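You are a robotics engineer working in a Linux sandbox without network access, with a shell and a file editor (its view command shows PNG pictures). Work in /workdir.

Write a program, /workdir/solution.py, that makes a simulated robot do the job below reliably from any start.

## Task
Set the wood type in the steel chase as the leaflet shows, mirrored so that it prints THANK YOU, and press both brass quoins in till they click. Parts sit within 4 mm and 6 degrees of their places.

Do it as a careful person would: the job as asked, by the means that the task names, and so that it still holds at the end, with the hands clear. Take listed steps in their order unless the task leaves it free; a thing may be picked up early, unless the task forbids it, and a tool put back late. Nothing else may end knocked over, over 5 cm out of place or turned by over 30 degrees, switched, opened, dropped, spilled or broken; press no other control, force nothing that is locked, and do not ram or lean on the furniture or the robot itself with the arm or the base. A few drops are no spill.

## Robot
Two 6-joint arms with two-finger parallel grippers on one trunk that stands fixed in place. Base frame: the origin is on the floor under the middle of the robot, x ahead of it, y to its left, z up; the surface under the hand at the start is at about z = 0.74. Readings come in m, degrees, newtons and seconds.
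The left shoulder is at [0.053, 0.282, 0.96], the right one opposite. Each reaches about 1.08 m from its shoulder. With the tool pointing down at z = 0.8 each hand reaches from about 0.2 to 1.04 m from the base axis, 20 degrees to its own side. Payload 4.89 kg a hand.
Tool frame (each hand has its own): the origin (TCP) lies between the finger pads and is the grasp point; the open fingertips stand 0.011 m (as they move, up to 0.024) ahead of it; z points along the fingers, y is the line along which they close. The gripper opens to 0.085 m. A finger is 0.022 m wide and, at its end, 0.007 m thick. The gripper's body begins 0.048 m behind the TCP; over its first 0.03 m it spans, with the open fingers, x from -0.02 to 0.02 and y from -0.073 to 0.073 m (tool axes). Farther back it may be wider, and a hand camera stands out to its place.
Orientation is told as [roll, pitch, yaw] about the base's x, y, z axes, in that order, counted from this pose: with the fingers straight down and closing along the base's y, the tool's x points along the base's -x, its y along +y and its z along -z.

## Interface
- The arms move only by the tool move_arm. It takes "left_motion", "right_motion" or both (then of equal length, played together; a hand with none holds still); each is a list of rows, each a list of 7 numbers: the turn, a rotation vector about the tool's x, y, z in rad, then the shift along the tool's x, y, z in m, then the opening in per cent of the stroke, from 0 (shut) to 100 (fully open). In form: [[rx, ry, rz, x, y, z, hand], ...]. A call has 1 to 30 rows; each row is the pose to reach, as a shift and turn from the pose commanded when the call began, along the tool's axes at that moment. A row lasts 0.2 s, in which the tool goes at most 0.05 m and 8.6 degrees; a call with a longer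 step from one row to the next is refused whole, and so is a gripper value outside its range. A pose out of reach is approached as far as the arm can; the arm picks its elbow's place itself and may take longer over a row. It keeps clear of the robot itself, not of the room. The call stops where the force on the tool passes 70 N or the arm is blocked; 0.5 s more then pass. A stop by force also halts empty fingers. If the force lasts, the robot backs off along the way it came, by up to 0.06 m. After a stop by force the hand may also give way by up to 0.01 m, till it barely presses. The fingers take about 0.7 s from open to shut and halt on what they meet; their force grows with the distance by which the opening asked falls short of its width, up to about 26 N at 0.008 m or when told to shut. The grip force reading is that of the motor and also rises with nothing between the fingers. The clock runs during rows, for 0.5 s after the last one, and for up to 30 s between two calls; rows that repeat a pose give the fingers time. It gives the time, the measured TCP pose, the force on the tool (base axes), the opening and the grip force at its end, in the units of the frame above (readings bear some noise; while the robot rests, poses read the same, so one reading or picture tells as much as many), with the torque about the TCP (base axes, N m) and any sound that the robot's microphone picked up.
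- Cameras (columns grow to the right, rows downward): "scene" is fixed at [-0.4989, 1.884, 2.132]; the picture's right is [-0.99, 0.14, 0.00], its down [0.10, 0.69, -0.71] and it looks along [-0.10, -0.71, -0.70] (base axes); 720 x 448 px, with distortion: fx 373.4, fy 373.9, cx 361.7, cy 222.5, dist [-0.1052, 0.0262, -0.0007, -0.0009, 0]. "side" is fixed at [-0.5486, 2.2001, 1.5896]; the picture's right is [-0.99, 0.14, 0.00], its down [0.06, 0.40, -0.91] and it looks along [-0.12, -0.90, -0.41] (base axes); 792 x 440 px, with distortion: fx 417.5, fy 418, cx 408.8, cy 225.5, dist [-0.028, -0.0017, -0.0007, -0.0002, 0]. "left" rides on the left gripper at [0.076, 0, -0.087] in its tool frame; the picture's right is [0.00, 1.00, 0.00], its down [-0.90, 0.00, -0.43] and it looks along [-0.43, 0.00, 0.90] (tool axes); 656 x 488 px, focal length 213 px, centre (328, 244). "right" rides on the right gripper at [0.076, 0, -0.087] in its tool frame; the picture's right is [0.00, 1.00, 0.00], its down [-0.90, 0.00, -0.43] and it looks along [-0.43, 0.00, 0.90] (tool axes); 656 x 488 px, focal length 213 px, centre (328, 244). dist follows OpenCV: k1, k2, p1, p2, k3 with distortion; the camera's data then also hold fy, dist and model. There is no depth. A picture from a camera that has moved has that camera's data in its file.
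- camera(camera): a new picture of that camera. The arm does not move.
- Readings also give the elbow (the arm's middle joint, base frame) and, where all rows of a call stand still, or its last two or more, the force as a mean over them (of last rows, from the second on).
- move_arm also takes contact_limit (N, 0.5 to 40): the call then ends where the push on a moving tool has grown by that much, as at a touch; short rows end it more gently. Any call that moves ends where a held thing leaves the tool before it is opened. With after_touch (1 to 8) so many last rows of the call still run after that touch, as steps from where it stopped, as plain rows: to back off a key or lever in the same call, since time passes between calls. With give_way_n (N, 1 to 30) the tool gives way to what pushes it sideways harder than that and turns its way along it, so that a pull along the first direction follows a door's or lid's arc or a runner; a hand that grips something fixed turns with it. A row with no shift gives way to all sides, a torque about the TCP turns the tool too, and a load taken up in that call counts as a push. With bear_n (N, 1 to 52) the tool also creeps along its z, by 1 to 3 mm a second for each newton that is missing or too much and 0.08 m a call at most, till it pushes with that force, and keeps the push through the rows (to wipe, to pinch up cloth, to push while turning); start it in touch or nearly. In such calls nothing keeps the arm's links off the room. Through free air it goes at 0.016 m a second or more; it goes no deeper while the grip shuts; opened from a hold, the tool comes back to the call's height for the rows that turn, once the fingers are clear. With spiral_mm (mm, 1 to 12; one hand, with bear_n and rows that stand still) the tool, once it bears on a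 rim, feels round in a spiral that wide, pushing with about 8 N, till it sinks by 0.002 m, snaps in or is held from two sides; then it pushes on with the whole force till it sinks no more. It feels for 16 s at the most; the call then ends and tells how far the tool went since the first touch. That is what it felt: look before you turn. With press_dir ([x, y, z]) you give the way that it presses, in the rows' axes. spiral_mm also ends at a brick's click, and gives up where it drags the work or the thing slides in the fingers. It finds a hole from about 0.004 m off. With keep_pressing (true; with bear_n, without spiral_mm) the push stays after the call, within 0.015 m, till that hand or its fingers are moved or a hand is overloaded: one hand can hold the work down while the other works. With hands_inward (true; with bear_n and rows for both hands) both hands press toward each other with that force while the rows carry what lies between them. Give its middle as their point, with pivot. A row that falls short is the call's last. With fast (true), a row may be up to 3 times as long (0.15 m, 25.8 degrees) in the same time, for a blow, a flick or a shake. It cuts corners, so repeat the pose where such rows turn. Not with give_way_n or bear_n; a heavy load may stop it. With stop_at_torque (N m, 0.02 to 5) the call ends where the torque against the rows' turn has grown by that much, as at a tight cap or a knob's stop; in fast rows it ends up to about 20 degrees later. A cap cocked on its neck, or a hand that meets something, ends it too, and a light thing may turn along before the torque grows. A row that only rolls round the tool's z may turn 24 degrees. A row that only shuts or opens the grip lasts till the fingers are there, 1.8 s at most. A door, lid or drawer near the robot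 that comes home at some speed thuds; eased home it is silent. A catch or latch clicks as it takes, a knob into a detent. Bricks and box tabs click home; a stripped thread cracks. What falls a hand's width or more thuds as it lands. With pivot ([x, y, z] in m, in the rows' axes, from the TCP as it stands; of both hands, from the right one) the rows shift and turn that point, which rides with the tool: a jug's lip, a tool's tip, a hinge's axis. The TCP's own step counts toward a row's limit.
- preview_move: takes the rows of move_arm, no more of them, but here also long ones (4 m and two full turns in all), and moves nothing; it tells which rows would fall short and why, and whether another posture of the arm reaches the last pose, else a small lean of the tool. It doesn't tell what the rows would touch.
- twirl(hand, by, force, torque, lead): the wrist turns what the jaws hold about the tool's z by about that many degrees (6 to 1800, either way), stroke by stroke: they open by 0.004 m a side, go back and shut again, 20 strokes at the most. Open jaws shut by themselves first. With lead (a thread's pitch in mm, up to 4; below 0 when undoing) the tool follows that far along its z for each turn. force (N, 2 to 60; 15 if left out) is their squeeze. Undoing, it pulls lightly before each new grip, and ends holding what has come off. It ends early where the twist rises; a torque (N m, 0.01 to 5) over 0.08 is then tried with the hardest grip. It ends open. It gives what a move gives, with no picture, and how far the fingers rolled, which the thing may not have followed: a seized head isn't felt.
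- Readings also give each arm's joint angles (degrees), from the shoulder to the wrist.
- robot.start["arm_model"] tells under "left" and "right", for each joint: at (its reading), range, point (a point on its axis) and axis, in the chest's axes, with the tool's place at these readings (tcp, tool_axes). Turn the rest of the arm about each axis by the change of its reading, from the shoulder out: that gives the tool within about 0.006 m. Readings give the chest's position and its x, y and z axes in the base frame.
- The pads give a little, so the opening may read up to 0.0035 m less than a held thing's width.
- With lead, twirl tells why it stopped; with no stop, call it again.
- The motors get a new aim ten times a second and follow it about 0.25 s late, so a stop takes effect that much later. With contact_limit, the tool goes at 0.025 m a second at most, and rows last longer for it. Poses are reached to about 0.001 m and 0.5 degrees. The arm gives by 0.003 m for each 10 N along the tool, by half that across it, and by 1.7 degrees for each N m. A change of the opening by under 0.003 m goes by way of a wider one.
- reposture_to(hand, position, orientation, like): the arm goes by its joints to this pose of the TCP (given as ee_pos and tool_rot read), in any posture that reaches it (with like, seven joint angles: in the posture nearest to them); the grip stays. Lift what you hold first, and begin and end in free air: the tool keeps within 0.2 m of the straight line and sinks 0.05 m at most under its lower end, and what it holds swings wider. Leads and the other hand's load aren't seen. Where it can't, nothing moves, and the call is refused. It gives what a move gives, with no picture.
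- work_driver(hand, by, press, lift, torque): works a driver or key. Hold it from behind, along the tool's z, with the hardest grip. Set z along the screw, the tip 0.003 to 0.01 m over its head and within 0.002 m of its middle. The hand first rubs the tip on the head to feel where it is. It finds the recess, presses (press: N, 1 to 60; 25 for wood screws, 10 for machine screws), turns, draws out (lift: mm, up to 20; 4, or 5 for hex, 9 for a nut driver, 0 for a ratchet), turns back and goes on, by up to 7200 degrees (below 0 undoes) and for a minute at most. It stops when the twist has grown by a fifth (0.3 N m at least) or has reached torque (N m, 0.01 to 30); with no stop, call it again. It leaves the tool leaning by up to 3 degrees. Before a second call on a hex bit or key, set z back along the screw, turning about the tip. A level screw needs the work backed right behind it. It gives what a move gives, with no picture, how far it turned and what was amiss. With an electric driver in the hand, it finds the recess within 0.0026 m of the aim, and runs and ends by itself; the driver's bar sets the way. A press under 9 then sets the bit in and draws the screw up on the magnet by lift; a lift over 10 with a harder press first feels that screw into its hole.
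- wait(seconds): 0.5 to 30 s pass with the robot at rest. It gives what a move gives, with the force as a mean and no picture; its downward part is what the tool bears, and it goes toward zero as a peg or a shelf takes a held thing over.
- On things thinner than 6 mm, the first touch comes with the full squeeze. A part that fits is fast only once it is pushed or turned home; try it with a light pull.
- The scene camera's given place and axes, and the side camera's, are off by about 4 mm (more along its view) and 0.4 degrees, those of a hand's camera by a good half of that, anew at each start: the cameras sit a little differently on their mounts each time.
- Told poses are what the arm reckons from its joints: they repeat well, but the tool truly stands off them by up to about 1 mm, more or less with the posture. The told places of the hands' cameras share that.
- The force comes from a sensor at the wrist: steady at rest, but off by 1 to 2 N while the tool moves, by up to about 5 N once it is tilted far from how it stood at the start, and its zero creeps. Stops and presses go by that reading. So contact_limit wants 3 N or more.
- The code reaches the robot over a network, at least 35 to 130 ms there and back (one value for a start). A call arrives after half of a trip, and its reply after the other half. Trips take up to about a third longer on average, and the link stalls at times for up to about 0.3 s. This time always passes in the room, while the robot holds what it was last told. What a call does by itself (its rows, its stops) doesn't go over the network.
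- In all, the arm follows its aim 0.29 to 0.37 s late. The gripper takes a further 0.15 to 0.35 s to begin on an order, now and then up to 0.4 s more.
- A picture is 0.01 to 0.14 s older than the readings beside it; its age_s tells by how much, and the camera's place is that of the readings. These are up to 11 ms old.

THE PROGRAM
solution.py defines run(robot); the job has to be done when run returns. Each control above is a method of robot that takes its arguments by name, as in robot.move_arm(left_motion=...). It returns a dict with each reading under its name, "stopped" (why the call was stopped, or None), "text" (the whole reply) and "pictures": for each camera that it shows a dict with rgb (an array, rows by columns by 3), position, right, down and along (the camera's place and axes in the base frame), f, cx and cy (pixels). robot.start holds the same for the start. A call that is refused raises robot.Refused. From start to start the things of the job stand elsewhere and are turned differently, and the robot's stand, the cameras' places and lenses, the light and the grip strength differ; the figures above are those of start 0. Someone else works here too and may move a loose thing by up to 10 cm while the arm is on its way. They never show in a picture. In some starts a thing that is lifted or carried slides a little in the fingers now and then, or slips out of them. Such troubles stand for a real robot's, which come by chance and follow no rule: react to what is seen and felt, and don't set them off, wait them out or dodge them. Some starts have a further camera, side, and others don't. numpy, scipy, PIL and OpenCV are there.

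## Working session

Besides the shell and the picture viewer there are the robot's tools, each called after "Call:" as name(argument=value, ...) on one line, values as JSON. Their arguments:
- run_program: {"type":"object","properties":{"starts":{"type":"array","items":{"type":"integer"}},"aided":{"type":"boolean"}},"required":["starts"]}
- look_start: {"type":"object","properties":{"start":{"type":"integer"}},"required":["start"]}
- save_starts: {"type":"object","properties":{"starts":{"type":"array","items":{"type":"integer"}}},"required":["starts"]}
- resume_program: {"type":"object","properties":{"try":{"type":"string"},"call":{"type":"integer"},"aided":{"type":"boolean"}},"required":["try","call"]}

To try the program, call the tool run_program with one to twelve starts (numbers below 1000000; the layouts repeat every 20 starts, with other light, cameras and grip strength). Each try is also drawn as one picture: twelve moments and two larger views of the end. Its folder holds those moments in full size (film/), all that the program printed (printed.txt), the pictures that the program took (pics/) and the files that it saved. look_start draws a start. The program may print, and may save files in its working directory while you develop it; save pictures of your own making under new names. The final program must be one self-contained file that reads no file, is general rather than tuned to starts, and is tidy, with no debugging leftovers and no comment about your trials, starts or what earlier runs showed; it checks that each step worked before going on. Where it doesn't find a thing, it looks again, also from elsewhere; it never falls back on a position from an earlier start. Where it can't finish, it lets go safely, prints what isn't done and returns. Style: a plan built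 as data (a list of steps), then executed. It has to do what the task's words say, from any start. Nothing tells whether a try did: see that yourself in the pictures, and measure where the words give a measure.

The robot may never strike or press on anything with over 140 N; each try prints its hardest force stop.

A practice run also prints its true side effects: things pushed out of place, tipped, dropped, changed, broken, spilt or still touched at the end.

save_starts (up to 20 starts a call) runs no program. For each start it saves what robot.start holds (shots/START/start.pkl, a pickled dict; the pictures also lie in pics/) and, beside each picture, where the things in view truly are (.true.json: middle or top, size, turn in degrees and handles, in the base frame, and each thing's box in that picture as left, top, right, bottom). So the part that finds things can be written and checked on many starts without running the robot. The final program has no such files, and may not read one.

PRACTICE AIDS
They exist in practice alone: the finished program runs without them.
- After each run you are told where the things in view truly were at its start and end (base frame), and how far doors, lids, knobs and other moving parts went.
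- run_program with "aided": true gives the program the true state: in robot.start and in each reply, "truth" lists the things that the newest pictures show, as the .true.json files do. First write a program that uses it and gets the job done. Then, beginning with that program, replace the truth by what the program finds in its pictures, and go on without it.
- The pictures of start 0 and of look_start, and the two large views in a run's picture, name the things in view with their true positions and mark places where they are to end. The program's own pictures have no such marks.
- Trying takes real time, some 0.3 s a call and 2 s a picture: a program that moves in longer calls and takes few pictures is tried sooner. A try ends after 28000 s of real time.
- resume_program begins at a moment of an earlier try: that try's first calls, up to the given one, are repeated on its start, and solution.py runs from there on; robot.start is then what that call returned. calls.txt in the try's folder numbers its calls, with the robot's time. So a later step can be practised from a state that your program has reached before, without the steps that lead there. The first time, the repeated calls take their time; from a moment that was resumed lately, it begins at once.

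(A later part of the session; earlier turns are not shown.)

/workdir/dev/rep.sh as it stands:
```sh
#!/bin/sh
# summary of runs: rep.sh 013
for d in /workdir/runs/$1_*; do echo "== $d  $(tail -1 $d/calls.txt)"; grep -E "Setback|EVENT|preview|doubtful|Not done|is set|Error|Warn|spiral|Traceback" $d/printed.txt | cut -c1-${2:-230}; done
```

Call:
run_program(starts=[0,8,2,6,3,9])

```text
start 0: the program ran to its end; ended at 695 s after 607 calls; force stops 0; side effects: none; picture: runs/013_start0/film.png
truly, at the start (base frame, m): spacing bar middle [0.704, -0.001, 0.758], turned 103.0 degrees; letter t block middle [0.62, -0.225, 0.761], turned -5.0 degrees; letter h block middle [0.434, -0.056, 0.752], turned 8.0 degrees; letter a block middle [0.526, 0.249, 0.761], turned 50.0 degrees; letter n block middle [0.574, -0.183, 0.761], turned -50.0 degrees; letter k block middle [0.41, -0.151, 0.752], turned -115.0 degrees; flower type block middle [0.341, 0.019, 0.752], turned 91.0 degrees; letter y block middle [0.635, 0.068, 0.761], turned 116.0 degrees; letter o block middle [0.673, 0.247, 0.761], turned 122.0 degrees; letter u block middle [0.719, 0.118, 0.761], turned 124.0 degrees; brass quoin middle [0.54, 0.084, 0.759], turned 92.0 degrees; brass quoin middle [0.565, -0.334, 0.759], turned 76.0 degrees; letter l block middle [0.579, 0.175, 0.761], turned -85.0 degrees; letter e block middle [0.659, -0.275, 0.761], turned 86.0 degrees; greeting leaflet middle [0.879, -0.099, 0.873], turned -88.0 degrees; greeting work board middle [0.599, -0.05, 0.755], turned -90.0 degrees
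truly, at the end (base frame, m): spacing bar middle [0.539, -0.05, 0.763], turned -90.0 degrees; letter t block middle [0.565, -0.108, 0.766], turned -90.0 degrees; letter h block middle [0.565, -0.084, 0.766], turned -90.0 degrees; letter a block middle [0.565, -0.057, 0.766], turned -90.0 degrees; letter n block middle [0.565, -0.032, 0.766], turned -90.0 degrees; letter k block middle [0.565, -0.008, 0.766], turned -90.0 degrees; flower type block middle [0.341, 0.019, 0.752], turned 91.0 degrees; letter y block middle [0.64, 0.089, 0.761], turned 134.0 degrees; letter o block middle [0.673, 0.247, 0.761], turned 122.0 degrees; letter u block middle [0.719, 0.118, 0.761], turned 124.0 degrees; flower type block middle [0.513, -0.108, 0.766], turned -91.0 degrees; brass quoin middle [0.54, 0.084, 0.759], turned 92.0 degrees; brass quoin middle [0.565, -0.334, 0.759], turned 76.0 degrees; letter l block middle [0.579, 0.175, 0.761], turned -85.0 degrees; letter e block middle [0.659, -0.275, 0.761], turned 86.0 degrees
.3  0.2 -0.2]
DBG closed 0.03 0.029999999952300516 [-0.1 -0.3  0. ] [ 0.3 -0.1 -0.5]
DBG preview [[-0.002, 1.0, 0.0, 0.511], [1.0, 0.002, -0.0, -0.081], [-0.0, 0.0, -1.0, 0.825], [0.0, 0.0, 0.0, 1.0]] left hand would fall short: row 14, 15, 16, 17 (row 14: joint 6 at its end (1 is at the shoulder); short by 0.008 m and 163.0 degrees; another posture of the arm reaches the last pose)
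Setback at 'set the Y': the left hand cannot reach [ 0.511 -0.081  0.825]
DBG chase chase  [539.6 -50.  764.6] yaw  -89.9 tilt   0.0 s 0.75 False
DBG STEP set the Y
DBG found Y      [639.9  90.4 759.2] yaw  135.7 tilt   0.0 s 0.86 True
DBG plan Y      [639.9  90.4 759.2] yaw  135.7 tilt   0.0 s 0.86 True left [[-1.0, 0.0, -0.0, -0.0], [0.0, 1.0, -0.0, 0.0], [0.0, 0.0, -1.0, 0.027], [0.0, 0.0, 0.0, 1.0]] 0.04199999700067866 None
DBG pick Y      [640.2  90.6 759. ] yaw  134.7 tilt   0.0 s 0.95 True [ 0.3  0.3 -0.2]
DBG closed 0.03 0.029999997000678666 [-0.2  0.5  0.5] [ 0.1  0.1 -1. ]
DBG preview [[-0.001, 1.0, 0.0, 0.512], [1.0, 0.001, -0.0, -0.082], [-0.0, 0.0, -1.0, 0.825], [0.0, 0.0, 0.0, 1.0]] left hand would fall short: row 13, 14, 15, 16 (row 13: joint 6 at its end (1 is at the shoulder); short by 0.009 m and 170.0 degrees; another posture of the arm reaches the last pose)
Setback at 'set the Y': the left hand cannot reach [ 0.512 -0.082  0.825]
DBG chase chase  [539.7 -50.5 764.8] yaw  -89.9 tilt   0.0 s 0.76 False
DBG STEP set the Y
DBG found Y      [639.5  90.  759.3] yaw  136.0 tilt   0.0 s 0.86 True
DBG plan Y      [639.5  90.  759.3] yaw  136.0 tilt   0.0 s 0.86 True left [[-1.0, 0.0, -0.0, -0.0], [0.0, 1.0, -0.0, 0.0], [0.0, 0.0, -1.0, 0.027], [0.0, 0.0, 0.0, 1.0]] 0.042000006321640415 None
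DBG pick Y      [639.7  90.3 759. ] yaw  135.2 tilt   0.0 s 0.93 True [ 0.3  0.3 -0.2]
DBG closed 0.03 0.03000000632164041 [0.3 0.  0.3] [ 0.1 -0.3 -0.8]
DBG preview [[-0.002, 1.0, 0.0, 0.512], [1.0, 0.002, -0.0, -0.082], [-0.0, 0.0, -1.0, 0.825], [0.0, 0.0, 0.0, 1.0]] left hand would fall short: row 13, 14, 15, 16 (row 13: joint 6 at its end (1 is at the shoulder); short by 0.009 m and 171.0 degrees; another posture of the arm reaches the last pose)
Setback at 'set the Y': the left hand cannot reach [ 0.512 -0.082  0.825]
DBG chase chase  [539.7 -50.3 764.8] yaw  -90.1 tilt   0.0 s 0.73 False
Not done: set the Y; set the O; set the U; set the flower; proofread the type; put in the far quoin; press the far quoin; put in the near quoin; press the near quoin; check the locked form

start 8: the program ran to its end; ended at 1140 s after 1060 calls; force stops 0; side effects: none; picture: runs/013_start8/film.png
truly, at the start (base frame, m): spacing bar middle [0.697, 0.005, 0.758], turned -87.0 degrees; letter t block middle [0.591, -0.327, 0.751], turned -35.0 degrees; letter h block middle [0.653, -0.135, 0.761], turned 176.0 degrees; letter a block middle [0.549, -0.123, 0.761], turned 30.0 degrees; letter n block middle [0.367, -0.015, 0.752], turned -49.0 degrees; letter k block middle [0.514, 0.371, 0.752], turned -6.0 degrees; flower type block middle [0.463, -0.281, 0.761], turned 37.0 degrees; letter y block middle [0.63, 0.368, 0.752], turned -118.0 degrees; letter o block middle [0.636, 0.26, 0.761], turned -56.0 degrees; letter u block middle [0.717, 0.145, 0.761], turned -148.0 degrees; flower type block middle [0.438, -0.177, 0.757], turned -123.0 degrees; brass quoin middle [0.41, 0.053, 0.75], turned -1.0 degrees; brass quoin middle [0.699, -0.105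, 0.759], turned 108.0 degrees; letter e block middle [0.659, -0.225, 0.761], turned 86.0 degrees; letter l block middle [0.579, 0.225, 0.761], turned -85.0 degrees; steel chase middle [0.539, 0.0, 0.756], turned -90.0 degrees
truly, at the end (base frame, m): spacing bar middle [0.539, 0.0, 0.763], turned 90.0 degrees; letter t block middle [0.59, -0.326, 0.751], turned -90.0 degrees; letter h block middle [0.653, -0.135, 0.761], turned 176.0 degrees; letter a block middle [0.549, -0.123, 0.761], turned 30.0 degrees; letter n block middle [0.367, -0.015, 0.752], turned -49.0 degrees; letter k block middle [0.514, 0.371, 0.752], turned -6.0 degrees; flower type block middle [0.463, -0.281, 0.761], turned 37.0 degrees; letter y block middle [0.63, 0.368, 0.752], turned -118.0 degrees; letter o block middle [0.636, 0.26, 0.761], turned -56.0 degrees; letter u block middle [0.717, 0.145, 0.761], turned -148.0 degrees; flower type block middle [0.438, -0.177, 0.757], turned -123.0 degrees; brass quoin middle [0.41, 0.053, 0.75], turned -1.0 degrees; brass quoin middle [0.699, -0.105, 0.759], turned 108.0 degrees; letter l block middle [0.579, 0.225, 0.761], turned -85.0 degrees; letter e block middle [0.659, -0.225, 0.761], turned 86.0 degrees
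ue [0.5 0.3 0. ]
DBG closed 0.023 0.02000000747493708 [-0.2  0.4 -0.1] [-0.6  0.2  0. ]
Setback at 'set the T': the fingers did not close on the T as they should
DBG chase chase  [538.9   1.6 763.4] yaw  -90.0 tilt   0.0 s 0.75 False
DBG STEP set the T
DBG found unread [ 590.  -326.8  750.8] yaw   90.4 tilt   0.0 s 0.72 False
DBG found quoin  [409.5  52.9 750.5] yaw  179.4 tilt 180.0 s 0.76 False
DBG found quoin  [ 698.7 -103.7  759.4] yaw  107.3 tilt   0.0 s 0.83 False
DBG found H      [ 652.7 -133.2  759. ] yaw  175.5 tilt   0.0 s 0.79 False
DBG found H      [ 652.8 -134.3  759. ] yaw  175.5 tilt   0.0 s 0.80 False
DBG found O      [636.1 260.2 759.1] yaw  124.4 tilt   0.0 s 0.87 True
DBG found A      [ 548.7 -122.2  759. ] yaw   29.6 tilt   0.0 s 0.81 True
DBG found flower [ 437.6 -175.7  756. ] yaw -123.4 tilt  21.3 s 0.85 True
DBG found unread [ 589.9 -326.1  749.8] yaw    0.7 tilt   0.0 s 0.76 False
DBG found U      [716.9 145.1 759. ] yaw -148.4 tilt   0.0 s 0.85 True
DBG found E      [ 658.8 -223.6  758.9] yaw   86.6 tilt   0.0 s 0.82 True
DBG found Y      [630.2 368.6 750.1] yaw -118.6 tilt   0.0 s 0.90 True
DBG found L      [578.8 225.1 759. ] yaw  -85.5 tilt   0.0 s 0.82 True
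DBG found flower [ 462.9 -279.4  758.9] yaw -143.1 tilt   0.0 s 0.88 True
DBG found K      [513.8 371.2 750.1] yaw   -5.9 tilt   0.0 s 0.88 True
DBG found quoin  [ 698.5 -104.1  759.4] yaw  107.7 tilt   0.0 s 0.69 False
DBG found N      [367.2 -14.7 750.1] yaw  131.4 tilt   0.0 s 0.88 False
DBG found quoin  [409.4  53.1 748.8] yaw  178.4 tilt   6.2 s 0.82 False
DBG found T      [ 589.5 -326.4  751. ] yaw   14.0 tilt  90.0 s 0.68 False
DBG plan T      [ 589.5 -326.4  751. ] yaw   14.0 tilt  90.0 s 0.68 True right [[0.0, 0.0, -1.0, 0.021], [1.0, 0.0, 0.0, 0.0], [0.0, -1.0, 0.0, 0.0], [0.0, 0.0, 0.0, 1.0]] 0.031999989579817825 [[0.0, -1.0, 0.0, 0.589], [0.0, 0.0, -1.0, -0.328], [1.0, 0.0, 0.0, 0.751], [0.0, 0.0, 0.0, 1.0]]
DBG pick T      [ 590.  -326.1  751. ] yaw   21.4 tilt  90.0 s 0.83 True [0.5 0.3 0. ]
DBG closed 0.023 0.01999998957981783 [-1.1  0.2 -0.2] [-0.6 -0.2  1.7]
Setback at 'set the T': the fingers did not close on the T as they should
DBG chase chase  [539.    1.8 763.4] yaw  -90.1 tilt   0.0 s 0.79 False
Not done: set the T; set the H; set the A; set the N; set the K; set the flower; set the Y; set the O; set the U; set the flower; proofread the type; put in the far quoin; press the far quoin; put in the near quoin; press the near quoin; check the locked form

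start 2: the program ran to its end; ended at 421 s after 378 calls; force stops 0; side effects: none; picture: runs/013_start2/film.png
truly, at the start (base frame, m): spacing bar middle [0.6, 0.304, 0.757], turned 19.0 degrees; letter t block middle [0.586, -0.218, 0.761], turned 130.0 degrees; letter h block middle [0.723, -0.125, 0.761], turned 104.0 degrees; letter a block middle [0.7, -0.014, 0.761], turned 90.0 degrees; letter n block middle [0.479, 0.187, 0.761], turned 98.0 degrees; letter k block middle [0.661, 0.098, 0.761], turned -28.0 degrees; flower type block middle [0.37, -0.014, 0.752], turned -72.0 degrees; letter y block middle [0.629, 0.18, 0.761], turned -9.0 degrees; letter o block middle [0.432, -0.119, 0.756], turned -101.0 degrees; letter u block middle [0.6, -0.313, 0.756], turned -9.0 degrees; flower type block middle [0.383, -0.154, 0.752], turned -136.0 degrees; brass quoin middle [0.714, 0.29, 0.759], turned 146.0 degrees; brass quoin middle [0.437, -0.307, 0.75], turned 13.0 degrees; letter e block middle [0.659, -0.225, 0.761], turned 86.0 degrees; letter l block middle [0.579, 0.225, 0.761], turned -85.0 degrees; steel chase middle [0.539, 0.0, 0.756], turned -90.0 degrees
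truly, at the end (base frame, m): spacing bar middle [0.539, 0.0, 0.763], turned -90.0 degrees; letter t block middle [0.577, -0.22, 0.761], turned 134.0 degrees; letter h block middle [0.723, -0.125, 0.761], turned 104.0 degrees; letter a block middle [0.7, -0.014, 0.761], turned 90.0 degrees; letter n block middle [0.479, 0.187, 0.761], turned 98.0 degrees; letter k block middle [0.661, 0.098, 0.761], turned -28.0 degrees; flower type block middle [0.37, -0.014, 0.752], turned -72.0 degrees; letter y block middle [0.629, 0.18, 0.761], turned -9.0 degrees; letter o block middle [0.432, -0.119, 0.756], turned -101.0 degrees; letter u block middle [0.6, -0.314, 0.756], turned -9.0 degrees; flower type block middle [0.383, -0.154, 0.752], turned -136.0 degrees; brass quoin middle [0.714, 0.29, 0.759], turned 146.0 degrees; brass quoin middle [0.437, -0.307, 0.75], turned 13.0 degrees; letter l block middle [0.579, 0.225, 0.761], turned -85.0 degrees; letter e block middle [0.659, -0.225, 0.761], turned 86.0 degrees
w [[0.01, 1.0, 0.0, 0.565], [1.0, -0.01, 0.0, -0.054], [0.0, 0.0, -1.0, 0.825], [0.0, 0.0, 0.0, 1.0]] right hand would fall short: row 14, 15, 16, 17 (row 14: joint 6 at its end (1 is at the shoulder); short by 0.002 m and 110.0 degrees; another posture of the arm reaches the last pose)
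Setback at 'set the T': the right hand cannot reach [ 0.565 -0.054  0.825]
DBG chase chase  [537.2  -0.6 764.7] yaw  -90.6 tilt   0.0 s 0.63 False
DBG STEP set the T
DBG found T      [ 576.7 -219.9  758.9] yaw  133.9 tilt   0.0 s 0.77 True
DBG plan T      [ 576.7 -219.9  758.9] yaw  133.9 tilt   0.0 s 0.77 True right [[-1.0, 0.0, -0.0, -0.002], [0.0, 1.0, -0.0, 0.0], [0.0, 0.0, -1.0, 0.027], [0.0, 0.0, 0.0, 1.0]] 0.04200003486098169 None
DBG pick T      [ 576.6 -220.6  759. ] yaw  134.9 tilt   0.0 s 0.84 True [-0.  -0.7  0.1]
DBG closed 0.0304 0.030000034860981687 [ 0.2 -0.2 -0.1] [ 0.2  0.2 -0.2]
DBG preview [[0.01, 1.0, 0.0, 0.565], [1.0, -0.01, 0.0, -0.053], [0.0, 0.0, -1.0, 0.825], [0.0, 0.0, 0.0, 1.0]] right hand would fall short: row 14, 15, 16, 17 (row 14: joint 6 at its end (1 is at the shoulder); short by 0.002 m and 109.0 degrees; another posture of the arm reaches the last pose)
Setback at 'set the T': the right hand cannot reach [ 0.565 -0.053  0.825]
DBG chase chase  [537.   -0.5 764.7] yaw  -90.6 tilt   0.0 s 0.67 False
DBG STEP set the T
DBG found T      [ 575.6 -221.   758.9] yaw  134.0 tilt   0.0 s 0.78 True
DBG plan T      [ 575.6 -221.   758.9] yaw  134.0 tilt   0.0 s 0.78 True right [[-1.0, 0.0, -0.0, -0.002], [0.0, 1.0, -0.0, 0.0], [0.0, 0.0, -1.0, 0.027], [0.0, 0.0, 0.0, 1.0]] 0.0420000546437866 None
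DBG pick T      [ 576.1 -221.5  759. ] yaw  134.5 tilt   0.0 s 0.85 True [ 0.5 -0.5  0.1]
DBG closed 0.0304 0.030000054643786602 [ 0.2  0.1 -0.9] [ 0.4  0.4 -0.8]
DBG preview [[0.01, 1.0, 0.0, 0.565], [1.0, -0.01, 0.0, -0.053], [0.0, 0.0, -1.0, 0.824], [0.0, 0.0, 0.0, 1.0]] right hand would fall short: row 14, 15, 16, 17 (row 14: joint 6 at its end (1 is at the shoulder); short by 0.002 m and 109.0 degrees; another posture of the arm reaches the last pose)
Setback at 'set the T': the right hand cannot reach [ 0.565 -0.053  0.824]
DBG chase chase  [537.6  -0.6 764.6] yaw  -90.6 tilt   0.0 s 0.69 False
Not done: set the T; set the H; set the A; set the N; set the K; set the flower; set the Y; set the O; set the U; set the flower; proofread the type; put in the far quoin; press the far quoin; put in the near quoin; press the near quoin; check the locked form

start 6: the program ran to its end; ended at 550 s after 481 calls; force stops 0; side effects: none; picture: runs/013_start6/film.png
truly, at the start (base frame, m): spacing bar middle [0.505, 0.228, 0.758], turned 82.0 degrees; letter t block middle [0.391, -0.255, 0.752], turned 94.0 degrees; letter h block middle [0.475, -0.292, 0.761], turned 142.0 degrees; letter a block middle [0.418, -0.008, 0.753], turned 28.0 degrees; letter n block middle [0.368, 0.133, 0.752], turned -71.0 degrees; letter k block middle [0.696, 0.287, 0.761], turned -81.0 degrees; flower type block middle [0.625, -0.022, 0.761], turned -94.0 degrees; letter y block middle [0.721, 0.237, 0.761], turned -4.0 degrees; letter o block middle [0.659, -0.101, 0.761], turned -9.0 degrees; letter u block middle [0.388, 0.006, 0.752], turned -87.0 degrees; flower type block middle [0.523, -0.143, 0.761], turned 134.0 degrees; brass quoin middle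 [0.64, 0.02, 0.759], turned -179.0 degrees; brass quoin middle [0.55, -0.279, 0.759], turned -51.0 degrees; letter l block middle [0.579, 0.225, 0.761], turned -85.0 degrees; letter e block middle [0.659, -0.225, 0.761], turned 86.0 degrees; steel chase middle [0.539, 0.0, 0.756], turned -90.0 degrees
truly, at the end (base frame, m): spacing bar middle [0.539, 0.0, 0.763], turned -90.0 degrees; letter t block middle [0.565, -0.058, 0.766], turned -89.0 degrees; letter h block middle [0.48, -0.33, 0.752], turned 135.0 degrees; letter a block middle [0.418, -0.008, 0.753], turned 28.0 degrees; letter n block middle [0.368, 0.133, 0.752], turned -71.0 degrees; letter k block middle [0.696, 0.287, 0.761], turned -81.0 degrees; flower type block middle [0.625, -0.022, 0.761], turned -94.0 degrees; letter y block middle [0.721, 0.237, 0.761], turned -4.0 degrees; letter o block middle [0.659, -0.101, 0.761], turned -9.0 degrees; letter u block middle [0.388, 0.006, 0.752], turned -87.0 degrees; flower type block middle [0.523, -0.143, 0.761], turned 134.0 degrees; brass quoin middle [0.64, 0.02, 0.759], turned -179.0 degrees; brass quoin middle [0.55, -0.279, 0.759], turned -51.0 degrees; letter l block middle [0.579, 0.225, 0.761], turned -85.0 degrees; letter e block middle [0.659, -0.225, 0.761], turned 86.0 degrees
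view [[0.007, 1.0, 0.0, 0.568], [1.0, -0.007, -0.0, -0.031], [-0.0, 0.0, -1.0, 0.826], [0.0, 0.0, 0.0, 1.0]] right hand would fall short: row 14, 15, 16, 17 (row 14: joint 6 at its end (1 is at the shoulder); short by 0.006 m and 118.0 degrees; another posture of the arm reaches the last pose)
Setback at 'set the H': the right hand cannot reach [ 0.568 -0.031  0.826]
DBG chase chase  [540.1  -0.5 764.2] yaw  -90.4 tilt   0.0 s 0.73 False
DBG STEP set the H
DBG found H      [ 480.7 -330.6  750.1] yaw  134.7 tilt   0.0 s 0.80 False
DBG plan H      [ 480.7 -330.6  750.1] yaw  134.7 tilt   0.0 s 0.80 True right [[-1.0, 0.0, -0.0, -0.001], [0.0, 1.0, -0.0, 0.0], [0.0, 0.0, -1.0, 0.027], [0.0, 0.0, 0.0, 1.0]] 0.04199998692666379 None
DBG pick H      [ 480.3 -330.6  750. ] yaw  134.8 tilt   0.0 s 0.81 True [-0.3 -0.  -0.1]
DBG closed 0.03 0.029999986926663787 [-0.2  0.  -0.4] [ 0.  -0.3  0.4]
DBG preview [[0.007, 1.0, 0.0, 0.568], [1.0, -0.007, -0.0, -0.031], [-0.0, 0.0, -1.0, 0.824], [0.0, 0.0, 0.0, 1.0]] right hand would fall short: row 14, 15, 16, 17 (row 14: joint 6 at its end (1 is at the shoulder); short by 0.005 m and 109.0 degrees; another posture of the arm reaches the last pose)
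Setback at 'set the H': the right hand cannot reach [ 0.568 -0.031  0.824]
DBG chase chase  [540.1  -0.7 764.2] yaw  -90.4 tilt   0.0 s 0.73 False
DBG STEP set the H
DBG found H      [ 481.1 -330.8  750.1] yaw  134.9 tilt   0.0 s 0.82 False
DBG plan H      [ 481.1 -330.8  750.1] yaw  134.9 tilt   0.0 s 0.82 True right [[-1.0, 0.0, -0.0, -0.001], [0.0, 1.0, -0.0, 0.0], [0.0, 0.0, -1.0, 0.027], [0.0, 0.0, 0.0, 1.0]] 0.042000001251709065 None
DBG pick H      [ 480.9 -330.6  750. ] yaw  134.6 tilt   0.0 s 0.84 True [-0.2  0.2 -0.1]
DBG closed 0.03 0.03000000125170906 [-0.5  0.5  0.8] [0.2 0.  1.1]
DBG preview [[0.006, 1.0, 0.0, 0.568], [1.0, -0.006, -0.0, -0.032], [-0.0, 0.0, -1.0, 0.825], [0.0, 0.0, 0.0, 1.0]] right hand would fall short: row 14, 15, 16, 17 (row 14: joint 6 at its end (1 is at the shoulder); short by 0.006 m and 118.0 degrees; another posture of the arm reaches the last pose)
Setback at 'set the H': the right hand cannot reach [ 0.568 -0.032  0.825]
DBG chase chase  [540.   -0.6 764.2] yaw  -90.4 tilt   0.0 s 0.73 False
Not done: set the H; set the A; set the N; set the K; set the flower; set the Y; set the O; set the U; set the flower; proofread the type; put in the far quoin; press the far quoin; put in the near quoin; press the near quoin; check the locked form

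start 3: the program ran to its end; ended at 857 s after 750 calls; force stops 0; side effects: none; picture: runs/013_start3/film.png
truly, at the start (base frame, m): spacing bar middle [0.697, 0.005, 0.758], turned -87.0 degrees; letter t block middle [0.539, -0.19, 0.761], turned -158.0 degrees; letter h block middle [0.374, -0.188, 0.752], turned -97.0 degrees; letter a block middle [0.675, 0.283, 0.761], turned -84.0 degrees; letter n block middle [0.637, 0.01, 0.761], turned 81.0 degrees; letter k block middle [0.541, 0.18, 0.761], turned 107.0 degrees; flower type block middle [0.525, -0.315, 0.756], turned 22.0 degrees; letter y block middle [0.585, 0.267, 0.761], turned -8.0 degrees; letter o block middle [0.398, -0.036, 0.752], turned 79.0 degrees; letter u block middle [0.602, -0.177, 0.761], turned -50.0 degrees; flower type block middle [0.631, 0.175, 0.761], turned -147.0 degrees; brass quoin middle [0.35, 0.032, 0.75], turned -114.0 degrees; brass quoin middle [0.651, -0.1, 0.759], turned -44.0 degrees; letter l block middle [0.579, 0.225, 0.761], turned -85.0 degrees; steel chase middle [0.539, 0.0, 0.756], turned -90.0 degrees; greeting work board middle [0.599, 0.0, 0.755], turned -90.0 degrees
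truly, at the end (base frame, m): spacing bar middle [0.539, -0.001, 0.763], turned 90.0 degrees; letter t block middle [0.565, -0.058, 0.766], turned -90.0 degrees; letter h block middle [0.565, -0.035, 0.766], turned -90.0 degrees; letter a block middle [0.565, -0.009, 0.766], turned -90.0 degrees; letter n block middle [0.565, 0.016, 0.766], turned 90.0 degrees; letter k block middle [0.565, 0.04, 0.766], turned -90.0 degrees; flower type block middle [0.513, -0.059, 0.766], turned 90.0 degrees; letter y block middle [0.513, -0.035, 0.766], turned -90.0 degrees; letter o block middle [0.512, -0.008, 0.766], turned 90.0 degrees; letter u block middle [0.513, 0.019, 0.766], turned -90.0 degrees; flower type block middle [0.513, 0.042, 0.766], turned -90.0 degrees; brass quoin middle [0.35, 0.032, 0.75], turned -114.0 degrees; brass quoin middle [0.659, -0.102, 0.759], turned -45.0 degrees; letter l block middle [0.579, 0.225, 0.761], turned -85.0 degrees; letter e block middle [0.659, -0.225, 0.761], turned 86.0 degrees
 0.7 -3. ]
DBG closed 0.0301 0.029999978433984786 [ 0.5 -0.6 -0.5] [-0.8 -0.5  0.3]
DBG preview [[0.0, 1.0, 0.0, 0.567], [1.0, -0.0, -0.0, 0.069], [-0.0, 0.0, -1.0, 0.825], [0.0, 0.0, 0.0, 1.0]] right hand would fall short: row 14, 15, 16, 17 (row 14: joint 6 at its end (1 is at the shoulder); short by 0.003 m and 108.0 degrees; another posture of the arm reaches the last pose)
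Setback at 'put in the far quoin': the right hand cannot reach [0.567 0.069 0.825]
DBG chase chase  [538.9  -1.7 764.5] yaw  -89.9 tilt   0.0 s 0.83 False
DBG STEP put in the far quoin
DBG found quoin  [ 659.6 -102.   759.5] yaw  135.3 tilt   0.0 s 0.73 False
DBG plan quoin  [ 659.6 -102.   759.5] yaw  135.3 tilt   0.0 s 0.73 True right [[-1.0, 0.0, -0.0, -0.006], [0.0, 1.0, -0.0, 0.0], [0.0, 0.0, -1.0, 0.028], [0.0, 0.0, 0.0, 1.0]] 0.04199999194806227 None
DBG pick quoin  [ 659.2 -101.5  756.6] yaw  134.7 tilt   0.0 s 0.79 True [-0.4  0.4 -2.9]
DBG closed 0.0301 0.029999991948062264 [-0.8  0.3 -0. ] [-0.9  0.   0.5]
DBG preview [[-0.001, 1.0, 0.0, 0.567], [1.0, 0.001, -0.0, 0.067], [-0.0, 0.0, -1.0, 0.826], [0.0, 0.0, 0.0, 1.0]] right hand would fall short: row 14, 15, 16 (row 14: joint 6 at its end (1 is at the shoulder); short by 0.002 m and 94.0 degrees; another posture of the arm reaches the last pose)
Setback at 'put in the far quoin': the right hand cannot reach [0.567 0.067 0.826]
DBG chase chase  [539.   -1.5 764.5] yaw  -89.9 tilt   0.0 s 0.85 False
DBG STEP put in the far quoin
DBG found quoin  [ 659.1 -102.6  759.5] yaw  135.9 tilt   0.0 s 0.73 False
DBG plan quoin  [ 659.1 -102.6  759.5] yaw  135.9 tilt   0.0 s 0.73 True right [[-1.0, 0.0, -0.0, -0.006], [0.0, 1.0, -0.0, 0.0], [0.0, 0.0, -1.0, 0.028], [0.0, 0.0, 0.0, 1.0]] 0.04199997601859694 None
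DBG pick quoin  [ 658.6 -102.2  756.1] yaw  135.3 tilt   0.0 s 0.77 True [-0.4  0.4 -3.3]
DBG closed 0.0301 0.029999976018596934 [0.9 0.3 0.1] [-0.8 -0.1 -0.4]
DBG preview [[-0.002, 1.0, 0.0, 0.567], [1.0, 0.002, -0.0, 0.068], [-0.0, 0.0, -1.0, 0.826], [0.0, 0.0, 0.0, 1.0]] right hand would fall short: row 14, 15, 16, 17 (row 14: joint 6 at its end (1 is at the shoulder); short by 0.003 m and 109.0 degrees; another posture of the arm reaches the last pose)
Setback at 'put in the far quoin': the right hand cannot reach [0.567 0.068 0.826]
DBG chase chase  [539.1  -1.5 764.6] yaw  -90.0 tilt   0.0 s 0.78 False
Not done: put in the far quoin; press the far quoin; put in the near quoin; press the near quoin; check the locked form

start 9: the program ran to its end; ended at 261 s after 249 calls; force stops 0; side effects: none; picture: runs/013_start9/film.png
truly, at the start (base frame, m): spacing bar middle [0.711, 0.022, 0.758], turned -96.0 degrees; letter t block middle [0.427, -0.165, 0.751], turned -168.0 degrees; letter h block middle [0.509, -0.331, 0.752], turned 71.0 degrees; letter a block middle [0.674, 0.218, 0.761], turned -114.0 degrees; letter n block middle [0.669, 0.294, 0.761], turned 74.0 degrees; letter k block middle [0.598, 0.293, 0.761], turned 41.0 degrees; flower type block middle [0.636, -0.293, 0.761], turned 94.0 degrees; letter y block middle [0.531, 0.314, 0.756], turned -74.0 degrees; letter o block middle [0.334, 0.138, 0.752], turned -4.0 degrees; letter u block middle [0.578, -0.312, 0.757], turned 56.0 degrees; flower type block middle [0.699, -0.145, 0.761], turned -18.0 degrees; brass quoin middle [0.467, 0.141, 0.759], turned -18.0 degrees; brass quoin middle [0.594, -0.137, 0.759], turned 85.0 degrees; letter l block middle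 [0.579, 0.225, 0.761], turned -85.0 degrees; steel chase middle [0.539, 0.0, 0.756], turned -90.0 degrees; greeting work board middle [0.599, 0.0, 0.755], turned -90.0 degrees
truly, at the end (base frame, m): spacing bar middle [0.711, 0.022, 0.758], turned -96.0 degrees; letter t block middle [0.427, -0.165, 0.751], turned -168.0 degrees; letter h block middle [0.509, -0.331, 0.752], turned 71.0 degrees; letter a block middle [0.674, 0.218, 0.761], turned -114.0 degrees; letter n block middle [0.669, 0.294, 0.761], turned 74.0 degrees; letter k block middle [0.598, 0.293, 0.761], turned 41.0 degrees; flower type block middle [0.636, -0.293, 0.761], turned 94.0 degrees; letter y block middle [0.531, 0.314, 0.756], turned -74.0 degrees; letter o block middle [0.334, 0.138, 0.752], turned -4.0 degrees; letter u block middle [0.579, -0.311, 0.757], turned 58.0 degrees; flower type block middle [0.699, -0.145, 0.761], turned -18.0 degrees; brass quoin middle [0.467, 0.141, 0.759], turned -18.0 degrees; brass quoin middle [0.594, -0.137, 0.759], turned 85.0 degrees; letter l block middle [0.579, 0.225, 0.761], turned -85.0 degrees; letter e block middle [0.659, -0.225, 0.761], turned 86.0 degrees
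22.8 758.1] yaw   83.7 tilt   0.0 s 0.68 True left [[-1.0, 0.0, -0.0, 0.0], [0.0, 1.0, -0.0, 0.0], [0.0, 0.0, -1.0, 0.025], [0.0, 0.0, 0.0, 1.0]] 0.034000002512417714 None
DBG pick bar    [711.4  22.2 758. ] yaw   83.6 tilt   0.0 s 0.87 True [ 0.1 -0.6 -0.1]
Setback at 'lay the spacing bar': the fingers met something at the bar
DBG chase chase  [539.3   0.3 764.6] yaw  -90.1 tilt   0.0 s 0.76 False
DBG STEP lay the spacing bar
DBG plan bar    [711.3  22.5 758. ] yaw   83.6 tilt   0.0 s 0.67 True left [[-1.0, 0.0, -0.0, 0.0], [0.0, 1.0, -0.0, 0.0], [0.0, 0.0, -1.0, 0.025], [0.0, 0.0, 0.0, 1.0]] 0.03400013856392979 None
DBG pick bar    [711.5  23.  758. ] yaw   83.6 tilt   0.0 s 0.88 True [ 0.2  0.4 -0. ]
Setback at 'lay the spacing bar': the fingers met something at the bar
DBG chase chase  [539.3   0.3 764.5] yaw  -90.0 tilt   0.0 s 0.82 False
DBG STEP lay the spacing bar
DBG plan bar    [711.2  22.8 758.1] yaw   83.7 tilt   0.0 s 0.66 True left [[-1.0, 0.0, -0.0, 0.0], [0.0, 1.0, -0.0, 0.0], [0.0, 0.0, -1.0, 0.025], [0.0, 0.0, 0.0, 1.0]] 0.03400014938300555 None
DBG pick bar    [711.6  22.8 758. ] yaw   83.6 tilt   0.0 s 0.94 True [ 0.4  0.  -0.1]
Setback at 'lay the spacing bar': the fingers met something at the bar
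DBG chase chase  [539.1   0.2 764.7] yaw  -90.0 tilt   0.0 s 0.79 False
DBG STEP lay the spacing bar
DBG plan bar    [711.   22.8 758. ] yaw   83.5 tilt   0.0 s 0.69 True left [[-1.0, 0.0, -0.0, 0.0], [0.0, 1.0, -0.0, 0.0], [0.0, 0.0, -1.0, 0.025], [0.0, 0.0, 0.0, 1.0]] 0.034000062578462054 None
DBG pick bar    [711.6  22.6 758. ] yaw   83.6 tilt   0.0 s 0.88 True [ 0.6 -0.2 -0. ]
Setback at 'lay the spacing bar': the fingers met something at the bar
DBG chase chase  [539.2   0.6 764.7] yaw  -89.9 tilt   0.0 s 0.79 False
DBG STEP lay the spacing bar
DBG plan bar    [711.1  23.  758.1] yaw   83.7 tilt   0.0 s 0.66 True left [[-1.0, 0.0, -0.0, 0.0], [0.0, 1.0, -0.0, 0.0], [0.0, 0.0, -1.0, 0.025], [0.0, 0.0, 0.0, 1.0]] 0.03400016665533199 None
DBG pick bar    [711.6  23.  758. ] yaw   83.6 tilt   0.0 s 0.97 True [ 0.5 -0.  -0. ]
Setback at 'lay the spacing bar': the fingers met something at the bar
DBG chase chase  [538.9   0.5 764.9] yaw  -90.0 tilt   0.0 s 0.84 False
Not done: lay the spacing bar; set the T; set the H; set the A; set the N; set the K; set the flower; set the Y; set the O; set the U; set the flower; proofread the type; put in the far quoin; press the far quoin; put in the near quoin; press the near quoin; check the locked form
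```

```bash
cd /workdir && dev/rep.sh 013 200 | grep -v -E "preview|cannot reach" | uniq | head -60; grep -v -E "^DBG (chase|held)" runs/013_start9/printed.txt | cut -c1-250 | sed -n 18,40p; ls runs/013_start9/pics | grep png | tail -12 | tr '\n' ' '; tail -32 runs/013_start9/calls.txt | tr '\n' ';'
```

```text
== /workdir/runs/013_start0  607 695.0 s move_arm
Not done: set the Y; set the O; set the U; set the flower; proofread the type; put in the far quoin; press the far quoin; put in the near quoin; press the near quoin; check the locked form
== /workdir/runs/013_start2  378 420.8 s move_arm
Not done: set the T; set the H; set the A; set the N; set the K; set the flower; set the Y; set the O; set the U; set the flower; proofread the type; put in the far quoin; press the far quoin; put in 
== /workdir/runs/013_start3  750 856.9 s move_arm
DBG spiral t: 211.8 | the left tool went since the first touch: [-0.0004, -0.0003, -0.006]
Not done: put in the far quoin; press the far quoin; put in the near quoin; press the near quoin; check the locked form
== /workdir/runs/013_start6  481 550.2 s move_arm
Not done: set the H; set the A; set the N; set the K; set the flower; set the Y; set the O; set the U; set the flower; proofread the type; put in the far quoin; press the far quoin; put in the near qu
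== /workdir/runs/013_start8  1060 1140.5 s move_arm
Setback at 'set the T': the fingers did not close on the T as they should
Not done: set the T; set the H; set the A; set the N; set the K; set the flower; set the Y; set the O; set the U; set the flower; proofread the type; put in the far quoin; press the far quoin; put in 
== /workdir/runs/013_start9  249 261.2 s move_arm
Setback at 'lay the spacing bar': the fingers met something at the bar
Not done: lay the spacing bar; set the T; set the H; set the A; set the N; set the K; set the flower; set the Y; set the O; set the U; set the flower; proofread the type; put in the far quoin; press t
DBG found quoin  [466.7 141.3 759.4] yaw  162.7 tilt   0.0 s 0.68 False
DBG STEP lay the spacing bar
DBG plan bar    [711.3  22.1 758. ] yaw   83.7 tilt   0.0 s 0.62 True left [[-1.0, 0.0, -0.0, 0.0], [0.0, 1.0, -0.0, 0.0], [0.0, 0.0, -1.0, 0.025], [0.0, 0.0, 0.0, 1.0]] 0.03399997987683934 None
DBG pick bar    [711.4  22.4 758. ] yaw   83.5 tilt   0.0 s 0.93 True [ 0.1  0.3 -0. ]
Setback at 'lay the spacing bar': the fingers met something at the bar
DBG STEP lay the spacing bar
DBG found L      [739.7  70.2 744.2] yaw  -85.0 tilt  95.2 s 0.73 True
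DBG plan bar    [711.3  22.8 758.1] yaw   83.7 tilt   0.0 s 0.68 True left [[-1.0, 0.0, -0.0, 0.0], [0.0, 1.0, -0.0, 0.0], [0.0, 0.0, -1.0, 0.025], [0.0, 0.0, 0.0, 1.0]] 0.034000002512417714 None
DBG pick bar    [711.4  22.2 758. ] yaw   83.6 tilt   0.0 s 0.87 True [ 0.1 -0.6 -0.1]
Setback at 'lay the spacing bar': the fingers met something at the bar
DBG STEP lay the spacing bar
DBG plan bar    [711.3  22.5 758. ] yaw   83.6 tilt   0.0 s 0.67 True left [[-1.0, 0.0, -0.0, 0.0], [0.0, 1.0, -0.0, 0.0], [0.0, 0.0, -1.0, 0.025], [0.0, 0.0, 0.0, 1.0]] 0.03400013856392979 None
DBG pick bar    [711.5  23.  758. ] yaw   83.6 tilt   0.0 s 0.88 True [ 0.2  0.4 -0. ]
Setback at 'lay the spacing bar': the fingers met something at the bar
DBG STEP lay the spacing bar
DBG plan bar    [711.2  22.8 758.1] yaw   83.7 tilt   0.0 s 0.66 True left [[-1.0, 0.0, -0.0, 0.0], [0.0, 1.0, -0.0, 0.0], [0.0, 0.0, -1.0, 0.025], [0.0, 0.0, 0.0, 1.0]] 0.03400014938300555 None
DBG pick bar    [711.6  22.8 758. ] yaw   83.6 tilt   0.0 s 0.94 True [ 0.4  0.  -0.1]
Setback at 'lay the spacing bar': the fingers met something at the bar
DBG STEP lay the spacing bar
DBG plan bar    [711.   22.8 758. ] yaw   83.5 tilt   0.0 s 0.69 True left [[-1.0, 0.0, -0.0, 0.0], [0.0, 1.0, -0.0, 0.0], [0.0, 0.0, -1.0, 0.025], [0.0, 0.0, 0.0, 1.0]] 0.034000062578462054 None
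DBG pick bar    [711.6  22.6 758. ] yaw   83.6 tilt   0.0 s 0.88 True [ 0.6 -0.2 -0. ]
Setback at 'lay the spacing bar': the fingers met something at the bar
DBG STEP lay the spacing bar
234_left.png 237_left.png 240_left.png 244_left.png 252_left.png 256_left.png 259_left.png 262_left.png 265_left.png 268_left.png 272_left.png 278_left.png 218 226.3 s move_arm;219 227.9 s move_arm;220 229.4 s move_arm;221 229.5 s preview_move;222 232.8 s move_arm;223 232.8 s camera;224 232.9 s preview_move;225 236.8 s move_arm;226 236.9 s camera;227 237.0 s preview_move;228 240.9 s move_arm;229 240.9 s camera;230 241.0 s preview_move;231 242.4 s move_arm;232 242.5 s camera;233 242.6 s preview_move;234 246.3 s move_arm;235 246.3 s camera;236 247.1 s preview_move;237 248.4 s move_arm;238 248.4 s camera;239 248.5 s preview_move;240 250.4 s move_arm;241 250.5 s camera;242 251.5 s move_arm;243 253.3 s move_arm;244 254.8 s move_arm;245 254.9 s preview_move;246 258.2 s move_arm;247 258.3 s camera;248 258.4 s preview_move;249 261.2 s move_arm;
```

```bash
cd /workdir && grep -v -E "^DBG (chase|held|found [^Tu])" runs/013_start8/printed.txt | cut -c1-330 | sed -n 1,50p
```

```text
DBG STEP find the chase
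DBG floor left 0.0002167807552994061 t: 37.7
DBG floor right 0.00011678075529941712 t: 75.1
DBG STEP find the parts
DBG STEP lay the spacing bar
DBG plan bar    [696.6   5.6 757.9] yaw   93.0 tilt   0.0 s 0.81 True left [[-1.0, 0.0, -0.0, 0.0], [0.0, 1.0, -0.0, 0.0], [0.0, 0.0, -1.0, 0.02], [0.0, 0.0, 0.0, 1.0]] 0.034000035671018114 None
DBG pick bar    [697.    5.1 758. ] yaw   92.9 tilt   0.0 s 0.97 True [ 0.4 -0.4  0.1]
DBG closed 0.0218 0.022000035671018117 [ 1.1  0.2 -0.1] [-0.4 -0.6  2.7]
DBG preview [[-0.0, 1.0, 0.0, 0.539], [1.0, 0.0, 0.0, 0.002], [0.0, 0.0, -1.0, 0.815], [0.0, 0.0, 0.0, 1.0]] left hand would fall short: row 27, 28 (row 27: joint 6 at its end (1 is at the shoulder); short by 0.003 m and 124.0 degrees; another posture of the arm reaches the last pose)
Setback at 'lay the spacing bar': the left hand cannot reach [0.539 0.002 0.815]
DBG preview [[0.814, 0.5, -0.296, 0.366], [0.47, -0.866, -0.171, 0.196], [-0.342, -0.0, -0.94, 0.825], [0.0, 0.0, 0.0, 1.0]] left hand would fall short: row 14, 15, 16, 17, 18 (row 14: joint 6 at its end (1 is at the shoulder); short by 0.002 m and 104.0 degrees; another posture of the arm reaches the last pose)
DBG preview [[0.814, 0.5, -0.296, 0.401], [0.47, -0.866, -0.171, 0.216], [-0.342, -0.0, -0.94, 0.869], [0.0, 0.0, 0.0, 1.0]] left hand would fall short: row 14, 15, 16, 17, 18 (row 14: joint 6 at its end (1 is at the shoulder); short by 0.001 m and 102.0 degrees; another posture of the arm reaches the last pose)
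DBG preview [[-0.0, 1.0, 0.0, 0.359], [0.94, 0.0, -0.342, 0.2], [-0.342, -0.0, -0.94, 0.825], [0.0, 0.0, 0.0, 1.0]] left hand would fall short: row 27 (row 27: joint 6 at its end (1 is at the shoulder); short by 0.001 m and 101.0 degrees; another posture of the arm reaches the last pose)
DBG preview [[-0.0, 1.0, 0.0, 0.359], [0.94, 0.0, -0.342, 0.241], [-0.342, -0.0, -0.94, 0.869], [0.0, 0.0, 0.0, 1.0]] left hand would fall short: row 27 (row 27: joint 6 at its end (1 is at the shoulder); short by 0.002 m and 93.0 degrees; another posture of the arm reaches the last pose)
DBG preview [[-0.0, 1.0, 0.0, 0.359], [1.0, 0.0, 0.0, 0.117], [0.0, 0.0, -1.0, 0.827], [0.0, 0.0, 0.0, 1.0]] left hand would fall short: row 25 (row 25: joint 6 at its end (1 is at the shoulder); short by 0.003 m and 121.0 degrees; another posture of the arm reaches the last pose)
DBG preview [[-0.0, 1.0, 0.0, 0.359], [1.0, 0.0, 0.0, 0.118], [0.0, 0.0, -1.0, 0.887], [0.0, 0.0, 0.0, 1.0]] left hand would fall short: row 25 (row 25: joint 6 at its end (1 is at the shoulder); short by 0.003 m and 121.0 degrees; another posture of the arm reaches the last pose)
DBG STEP lay the spacing bar
DBG plan bar    [359.  191.7 748.9] yaw   90.2 tilt   0.0 s 0.85 True left [[-1.0, 0.0, -0.0, 0.0], [0.0, 1.0, -0.0, 0.0], [0.0, 0.0, -1.0, 0.02], [0.0, 0.0, 0.0, 1.0]] 0.034000052603638795 None
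DBG pick bar    [359.  191.8 749. ] yaw   90.2 tilt   0.0 s 0.93 True [0.1 0.1 0.1]
DBG closed 0.0218 0.02200005260363879 [1.  0.5 0.9] [ 0.3 -0.1  0.5]
DBG preview [[0.001, 1.0, 0.0, 0.539], [1.0, -0.001, -0.0, -0.001], [-0.0, 0.0, -1.0, 0.816], [0.0, 0.0, 0.0, 1.0]] left hand would fall short: row 27, 28 (row 27: joint 6 at its end (1 is at the shoulder); short by 0.004 m and 124.0 degrees; another posture of the arm reaches the last pose)
Setback at 'lay the spacing bar': the left hand cannot reach [ 0.539 -0.001  0.816]
DBG STEP lay the spacing bar
DBG plan bar    [359.8 189.4 748.9] yaw   89.7 tilt   0.0 s 0.83 True left [[-1.0, 0.0, -0.0, 0.0], [0.0, 1.0, -0.0, 0.0], [0.0, 0.0, -1.0, 0.02], [0.0, 0.0, 0.0, 1.0]] 0.034000068612060556 None
DBG pick bar    [359.9 189.3 749. ] yaw   89.7 tilt   0.0 s 0.90 True [ 0.  -0.1  0.1]
DBG closed 0.0218 0.022000068612060556 [ 0.5 -0.8  0.9] [ 0.7 -0.2  0.7]
DBG bar at [[1.0, -0.0035, 0.0019, -0.0005], [0.0035, 1.0, 0.0035, 0.0004], [-0.0019, -0.0035, 1.0, 0.012], [0.0, 0.0, 0.0, 1.0]]
DBG bar foot -0.009971763984232225 t: 202.8 | stopped in row 8 (left hand): the force on the tool changed by as much as was asked; the commanded pose now lies on the row's line, as far along as the tool got
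DBG form bar [-0.1 -0.  -0. ] 0.91 0.92; 
DBG STEP set the T
DBG preview [[0.814, 0.5, -0.296, 0.706], [0.47, -0.866, -0.171, -0.1], [-0.342, -0.0, -0.94, 0.82], [0.0, 0.0, 0.0, 1.0]] right hand would fall short: row 14, 15, 16, 17, 18, 19, 20, 21 (row 14: joint 6 at its end (1 is at the shoulder); short by 0.007 m and 117.0 degrees; another posture of the arm reaches the last pose)
DBG preview [[-0.281, 0.954, 0.102, 0.696], [0.897, 0.299, -0.326, -0.096], [-0.342, 0.0, -0.94, 0.82], [0.0, 0.0, 0.0, 1.0]] right hand would fall short: row 15, 16, 17 (row 15: joint 6 at its end (1 is at the shoulder); short by 0.008 m and 119.0 degrees; another posture of the arm reaches the last pose)
DBG preview [[-0.281, 0.954, 0.102, 0.684], [0.897, 0.299, -0.326, -0.057], [-0.342, 0.0, -0.94, 0.864], [0.0, 0.0, 0.0, 1.0]] right hand would fall short: row 15, 16, 17 (row 15: joint 6 at its end (1 is at the shoulder); short by 0.008 m and 117.0 degrees; another posture of the arm reaches the last pose)
DBG preview [[-0.299, 0.954, 0.0, 0.721], [0.954, 0.299, 0.0, -0.175], [0.0, 0.0, -1.0, 0.822], [0.0, 0.0, 0.0, 1.0]] right hand would fall short: row 14, 15 (row 14: joint 6 at its end (1 is at the shoulder); short by 0.01 m and 119.0 degrees; another posture of the arm reaches the last pose)
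DBG preview [[-0.299, 0.954, 0.0, 0.72], [0.954, 0.299, 0.0, -0.174], [0.0, 0.0, -1.0, 0.882], [0.0, 0.0, 0.0, 1.0]] right hand would fall short: row 14, 15 (row 14: joint 6 at its end (1 is at the shoulder); short by 0.01 m and 119.0 degrees; another posture of the arm reaches the last pose)
DBG preview [[0.073, 0.997, -0.027, 0.653], [0.937, -0.078, -0.341, -0.126], [-0.342, -0.0, -0.94, 0.82], [0.0, 0.0, 0.0, 1.0]] right hand would fall short: row 16, 17 (row 16: joint 6 at its end (1 is at the shoulder); short by 0.002 m and 89.0 degrees; another posture of the arm reaches the last pose)
DBG preview [[0.073, 0.997, -0.027, 0.657], [0.937, -0.078, -0.341, -0.085], [-0.342, -0.0, -0.94, 0.864], [0.0, 0.0, 0.0, 1.0]] right hand would fall short: row 16, 17 (row 16: joint 6 at its end (1 is at the shoulder); short by 0.001 m and 85.0 degrees; another posture of the arm reaches the last pose)
DBG found unread [ 591.  -325.1  749.4] yaw    1.0 tilt   0.0 s 0.79 False
DBG found T      [ 591.2 -324.8  750.9] yaw -113.0 tilt  90.0 s 0.68 True
DBG plan T      [ 591.2 -324.8  750.9] yaw -113.0 tilt  90.0 s 0.68 True right [[0.0, 0.0, -1.0, 0.021], [1.0, 0.0, 0.0, 0.0], [0.0, -1.0, 0.0, 0.0], [0.0, 0.0, 0.0, 1.0]] 0.03199999801419535 [[0.0, -1.0, 0.0, 0.589], [0.0, 0.0, -1.0, -0.33], [1.0, 0.0, 0.0, 0.751], [0.0, 0.0, 0.0, 1.0]]
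DBG pick T      [ 591.3 -324.6  751. ] yaw   20.3 tilt  90.0 s 0.74 True [0.1 0.2 0.1]
DBG closed 0.023 0.019999998014195348 [-1.2 -0.1 -0.3] [-0.6  0.   0.4]
Setback at 'set the T': the fingers did not close on the T as they should
DBG STEP set the T
DBG found unread [ 590.9 -322.8  750.6] yaw    2.3 tilt   0.0 s 0.75 False
DBG preview [[0.794, 0.534, -0.289, 0.724], [0.502, -0.845, -0.183, 0.149], [-0.342, 0.0, -0.94, 0.82], [0.0, 0.0, 0.0, 1.0]] left hand would fall short: row 15, 16, 17, 18, 19 (row 15: joint 6 at its end (1 is at the shoulder); short by 0.005 m and 108.0 degrees; another posture of the arm reaches the last pose)
DBG preview [[0.794, 0.534, -0.289, 0.759], [0.502, -0.845, -0.183, 0.171], [-0.342, 0.0, -0.94, 0.864], [0.0, 0.0, 0.0, 1.0]] left hand would fall short: row 15, 16, 17, 18, 19 (row 15: joint 6 at its end (1 is at the shoulder); short by 0.005 m and 106.0 degrees; another posture of the arm reaches the last pose)
DBG found unread [ 590.8 -322.8  750.5] yaw    2.4 tilt   0.0 s 0.80 False
DBG found T      [ 590.9 -322.6  751. ] yaw  -87.1 tilt  90.0 s 0.67 True
DBG plan T      [ 590.9 -322.6  751. ] yaw  -87.1 tilt  90.0 s 0.67 True right [[0.0, 0.0, -1.0, 0.021], [-0.0, 1.0, 0.0, 0.0], [1.0, 0.0, 0.0, 0.0], [0.0, 0.0, 0.0, 1.0]] 0.04199997767370222 [[0.0, -1.0, 0.0, 0.589], [0.0, 0.0, -1.0, -0.329], [1.0, 0.0, 0.0, 0.751], [0.0, 0.0, 0.0, 1.0]]
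```

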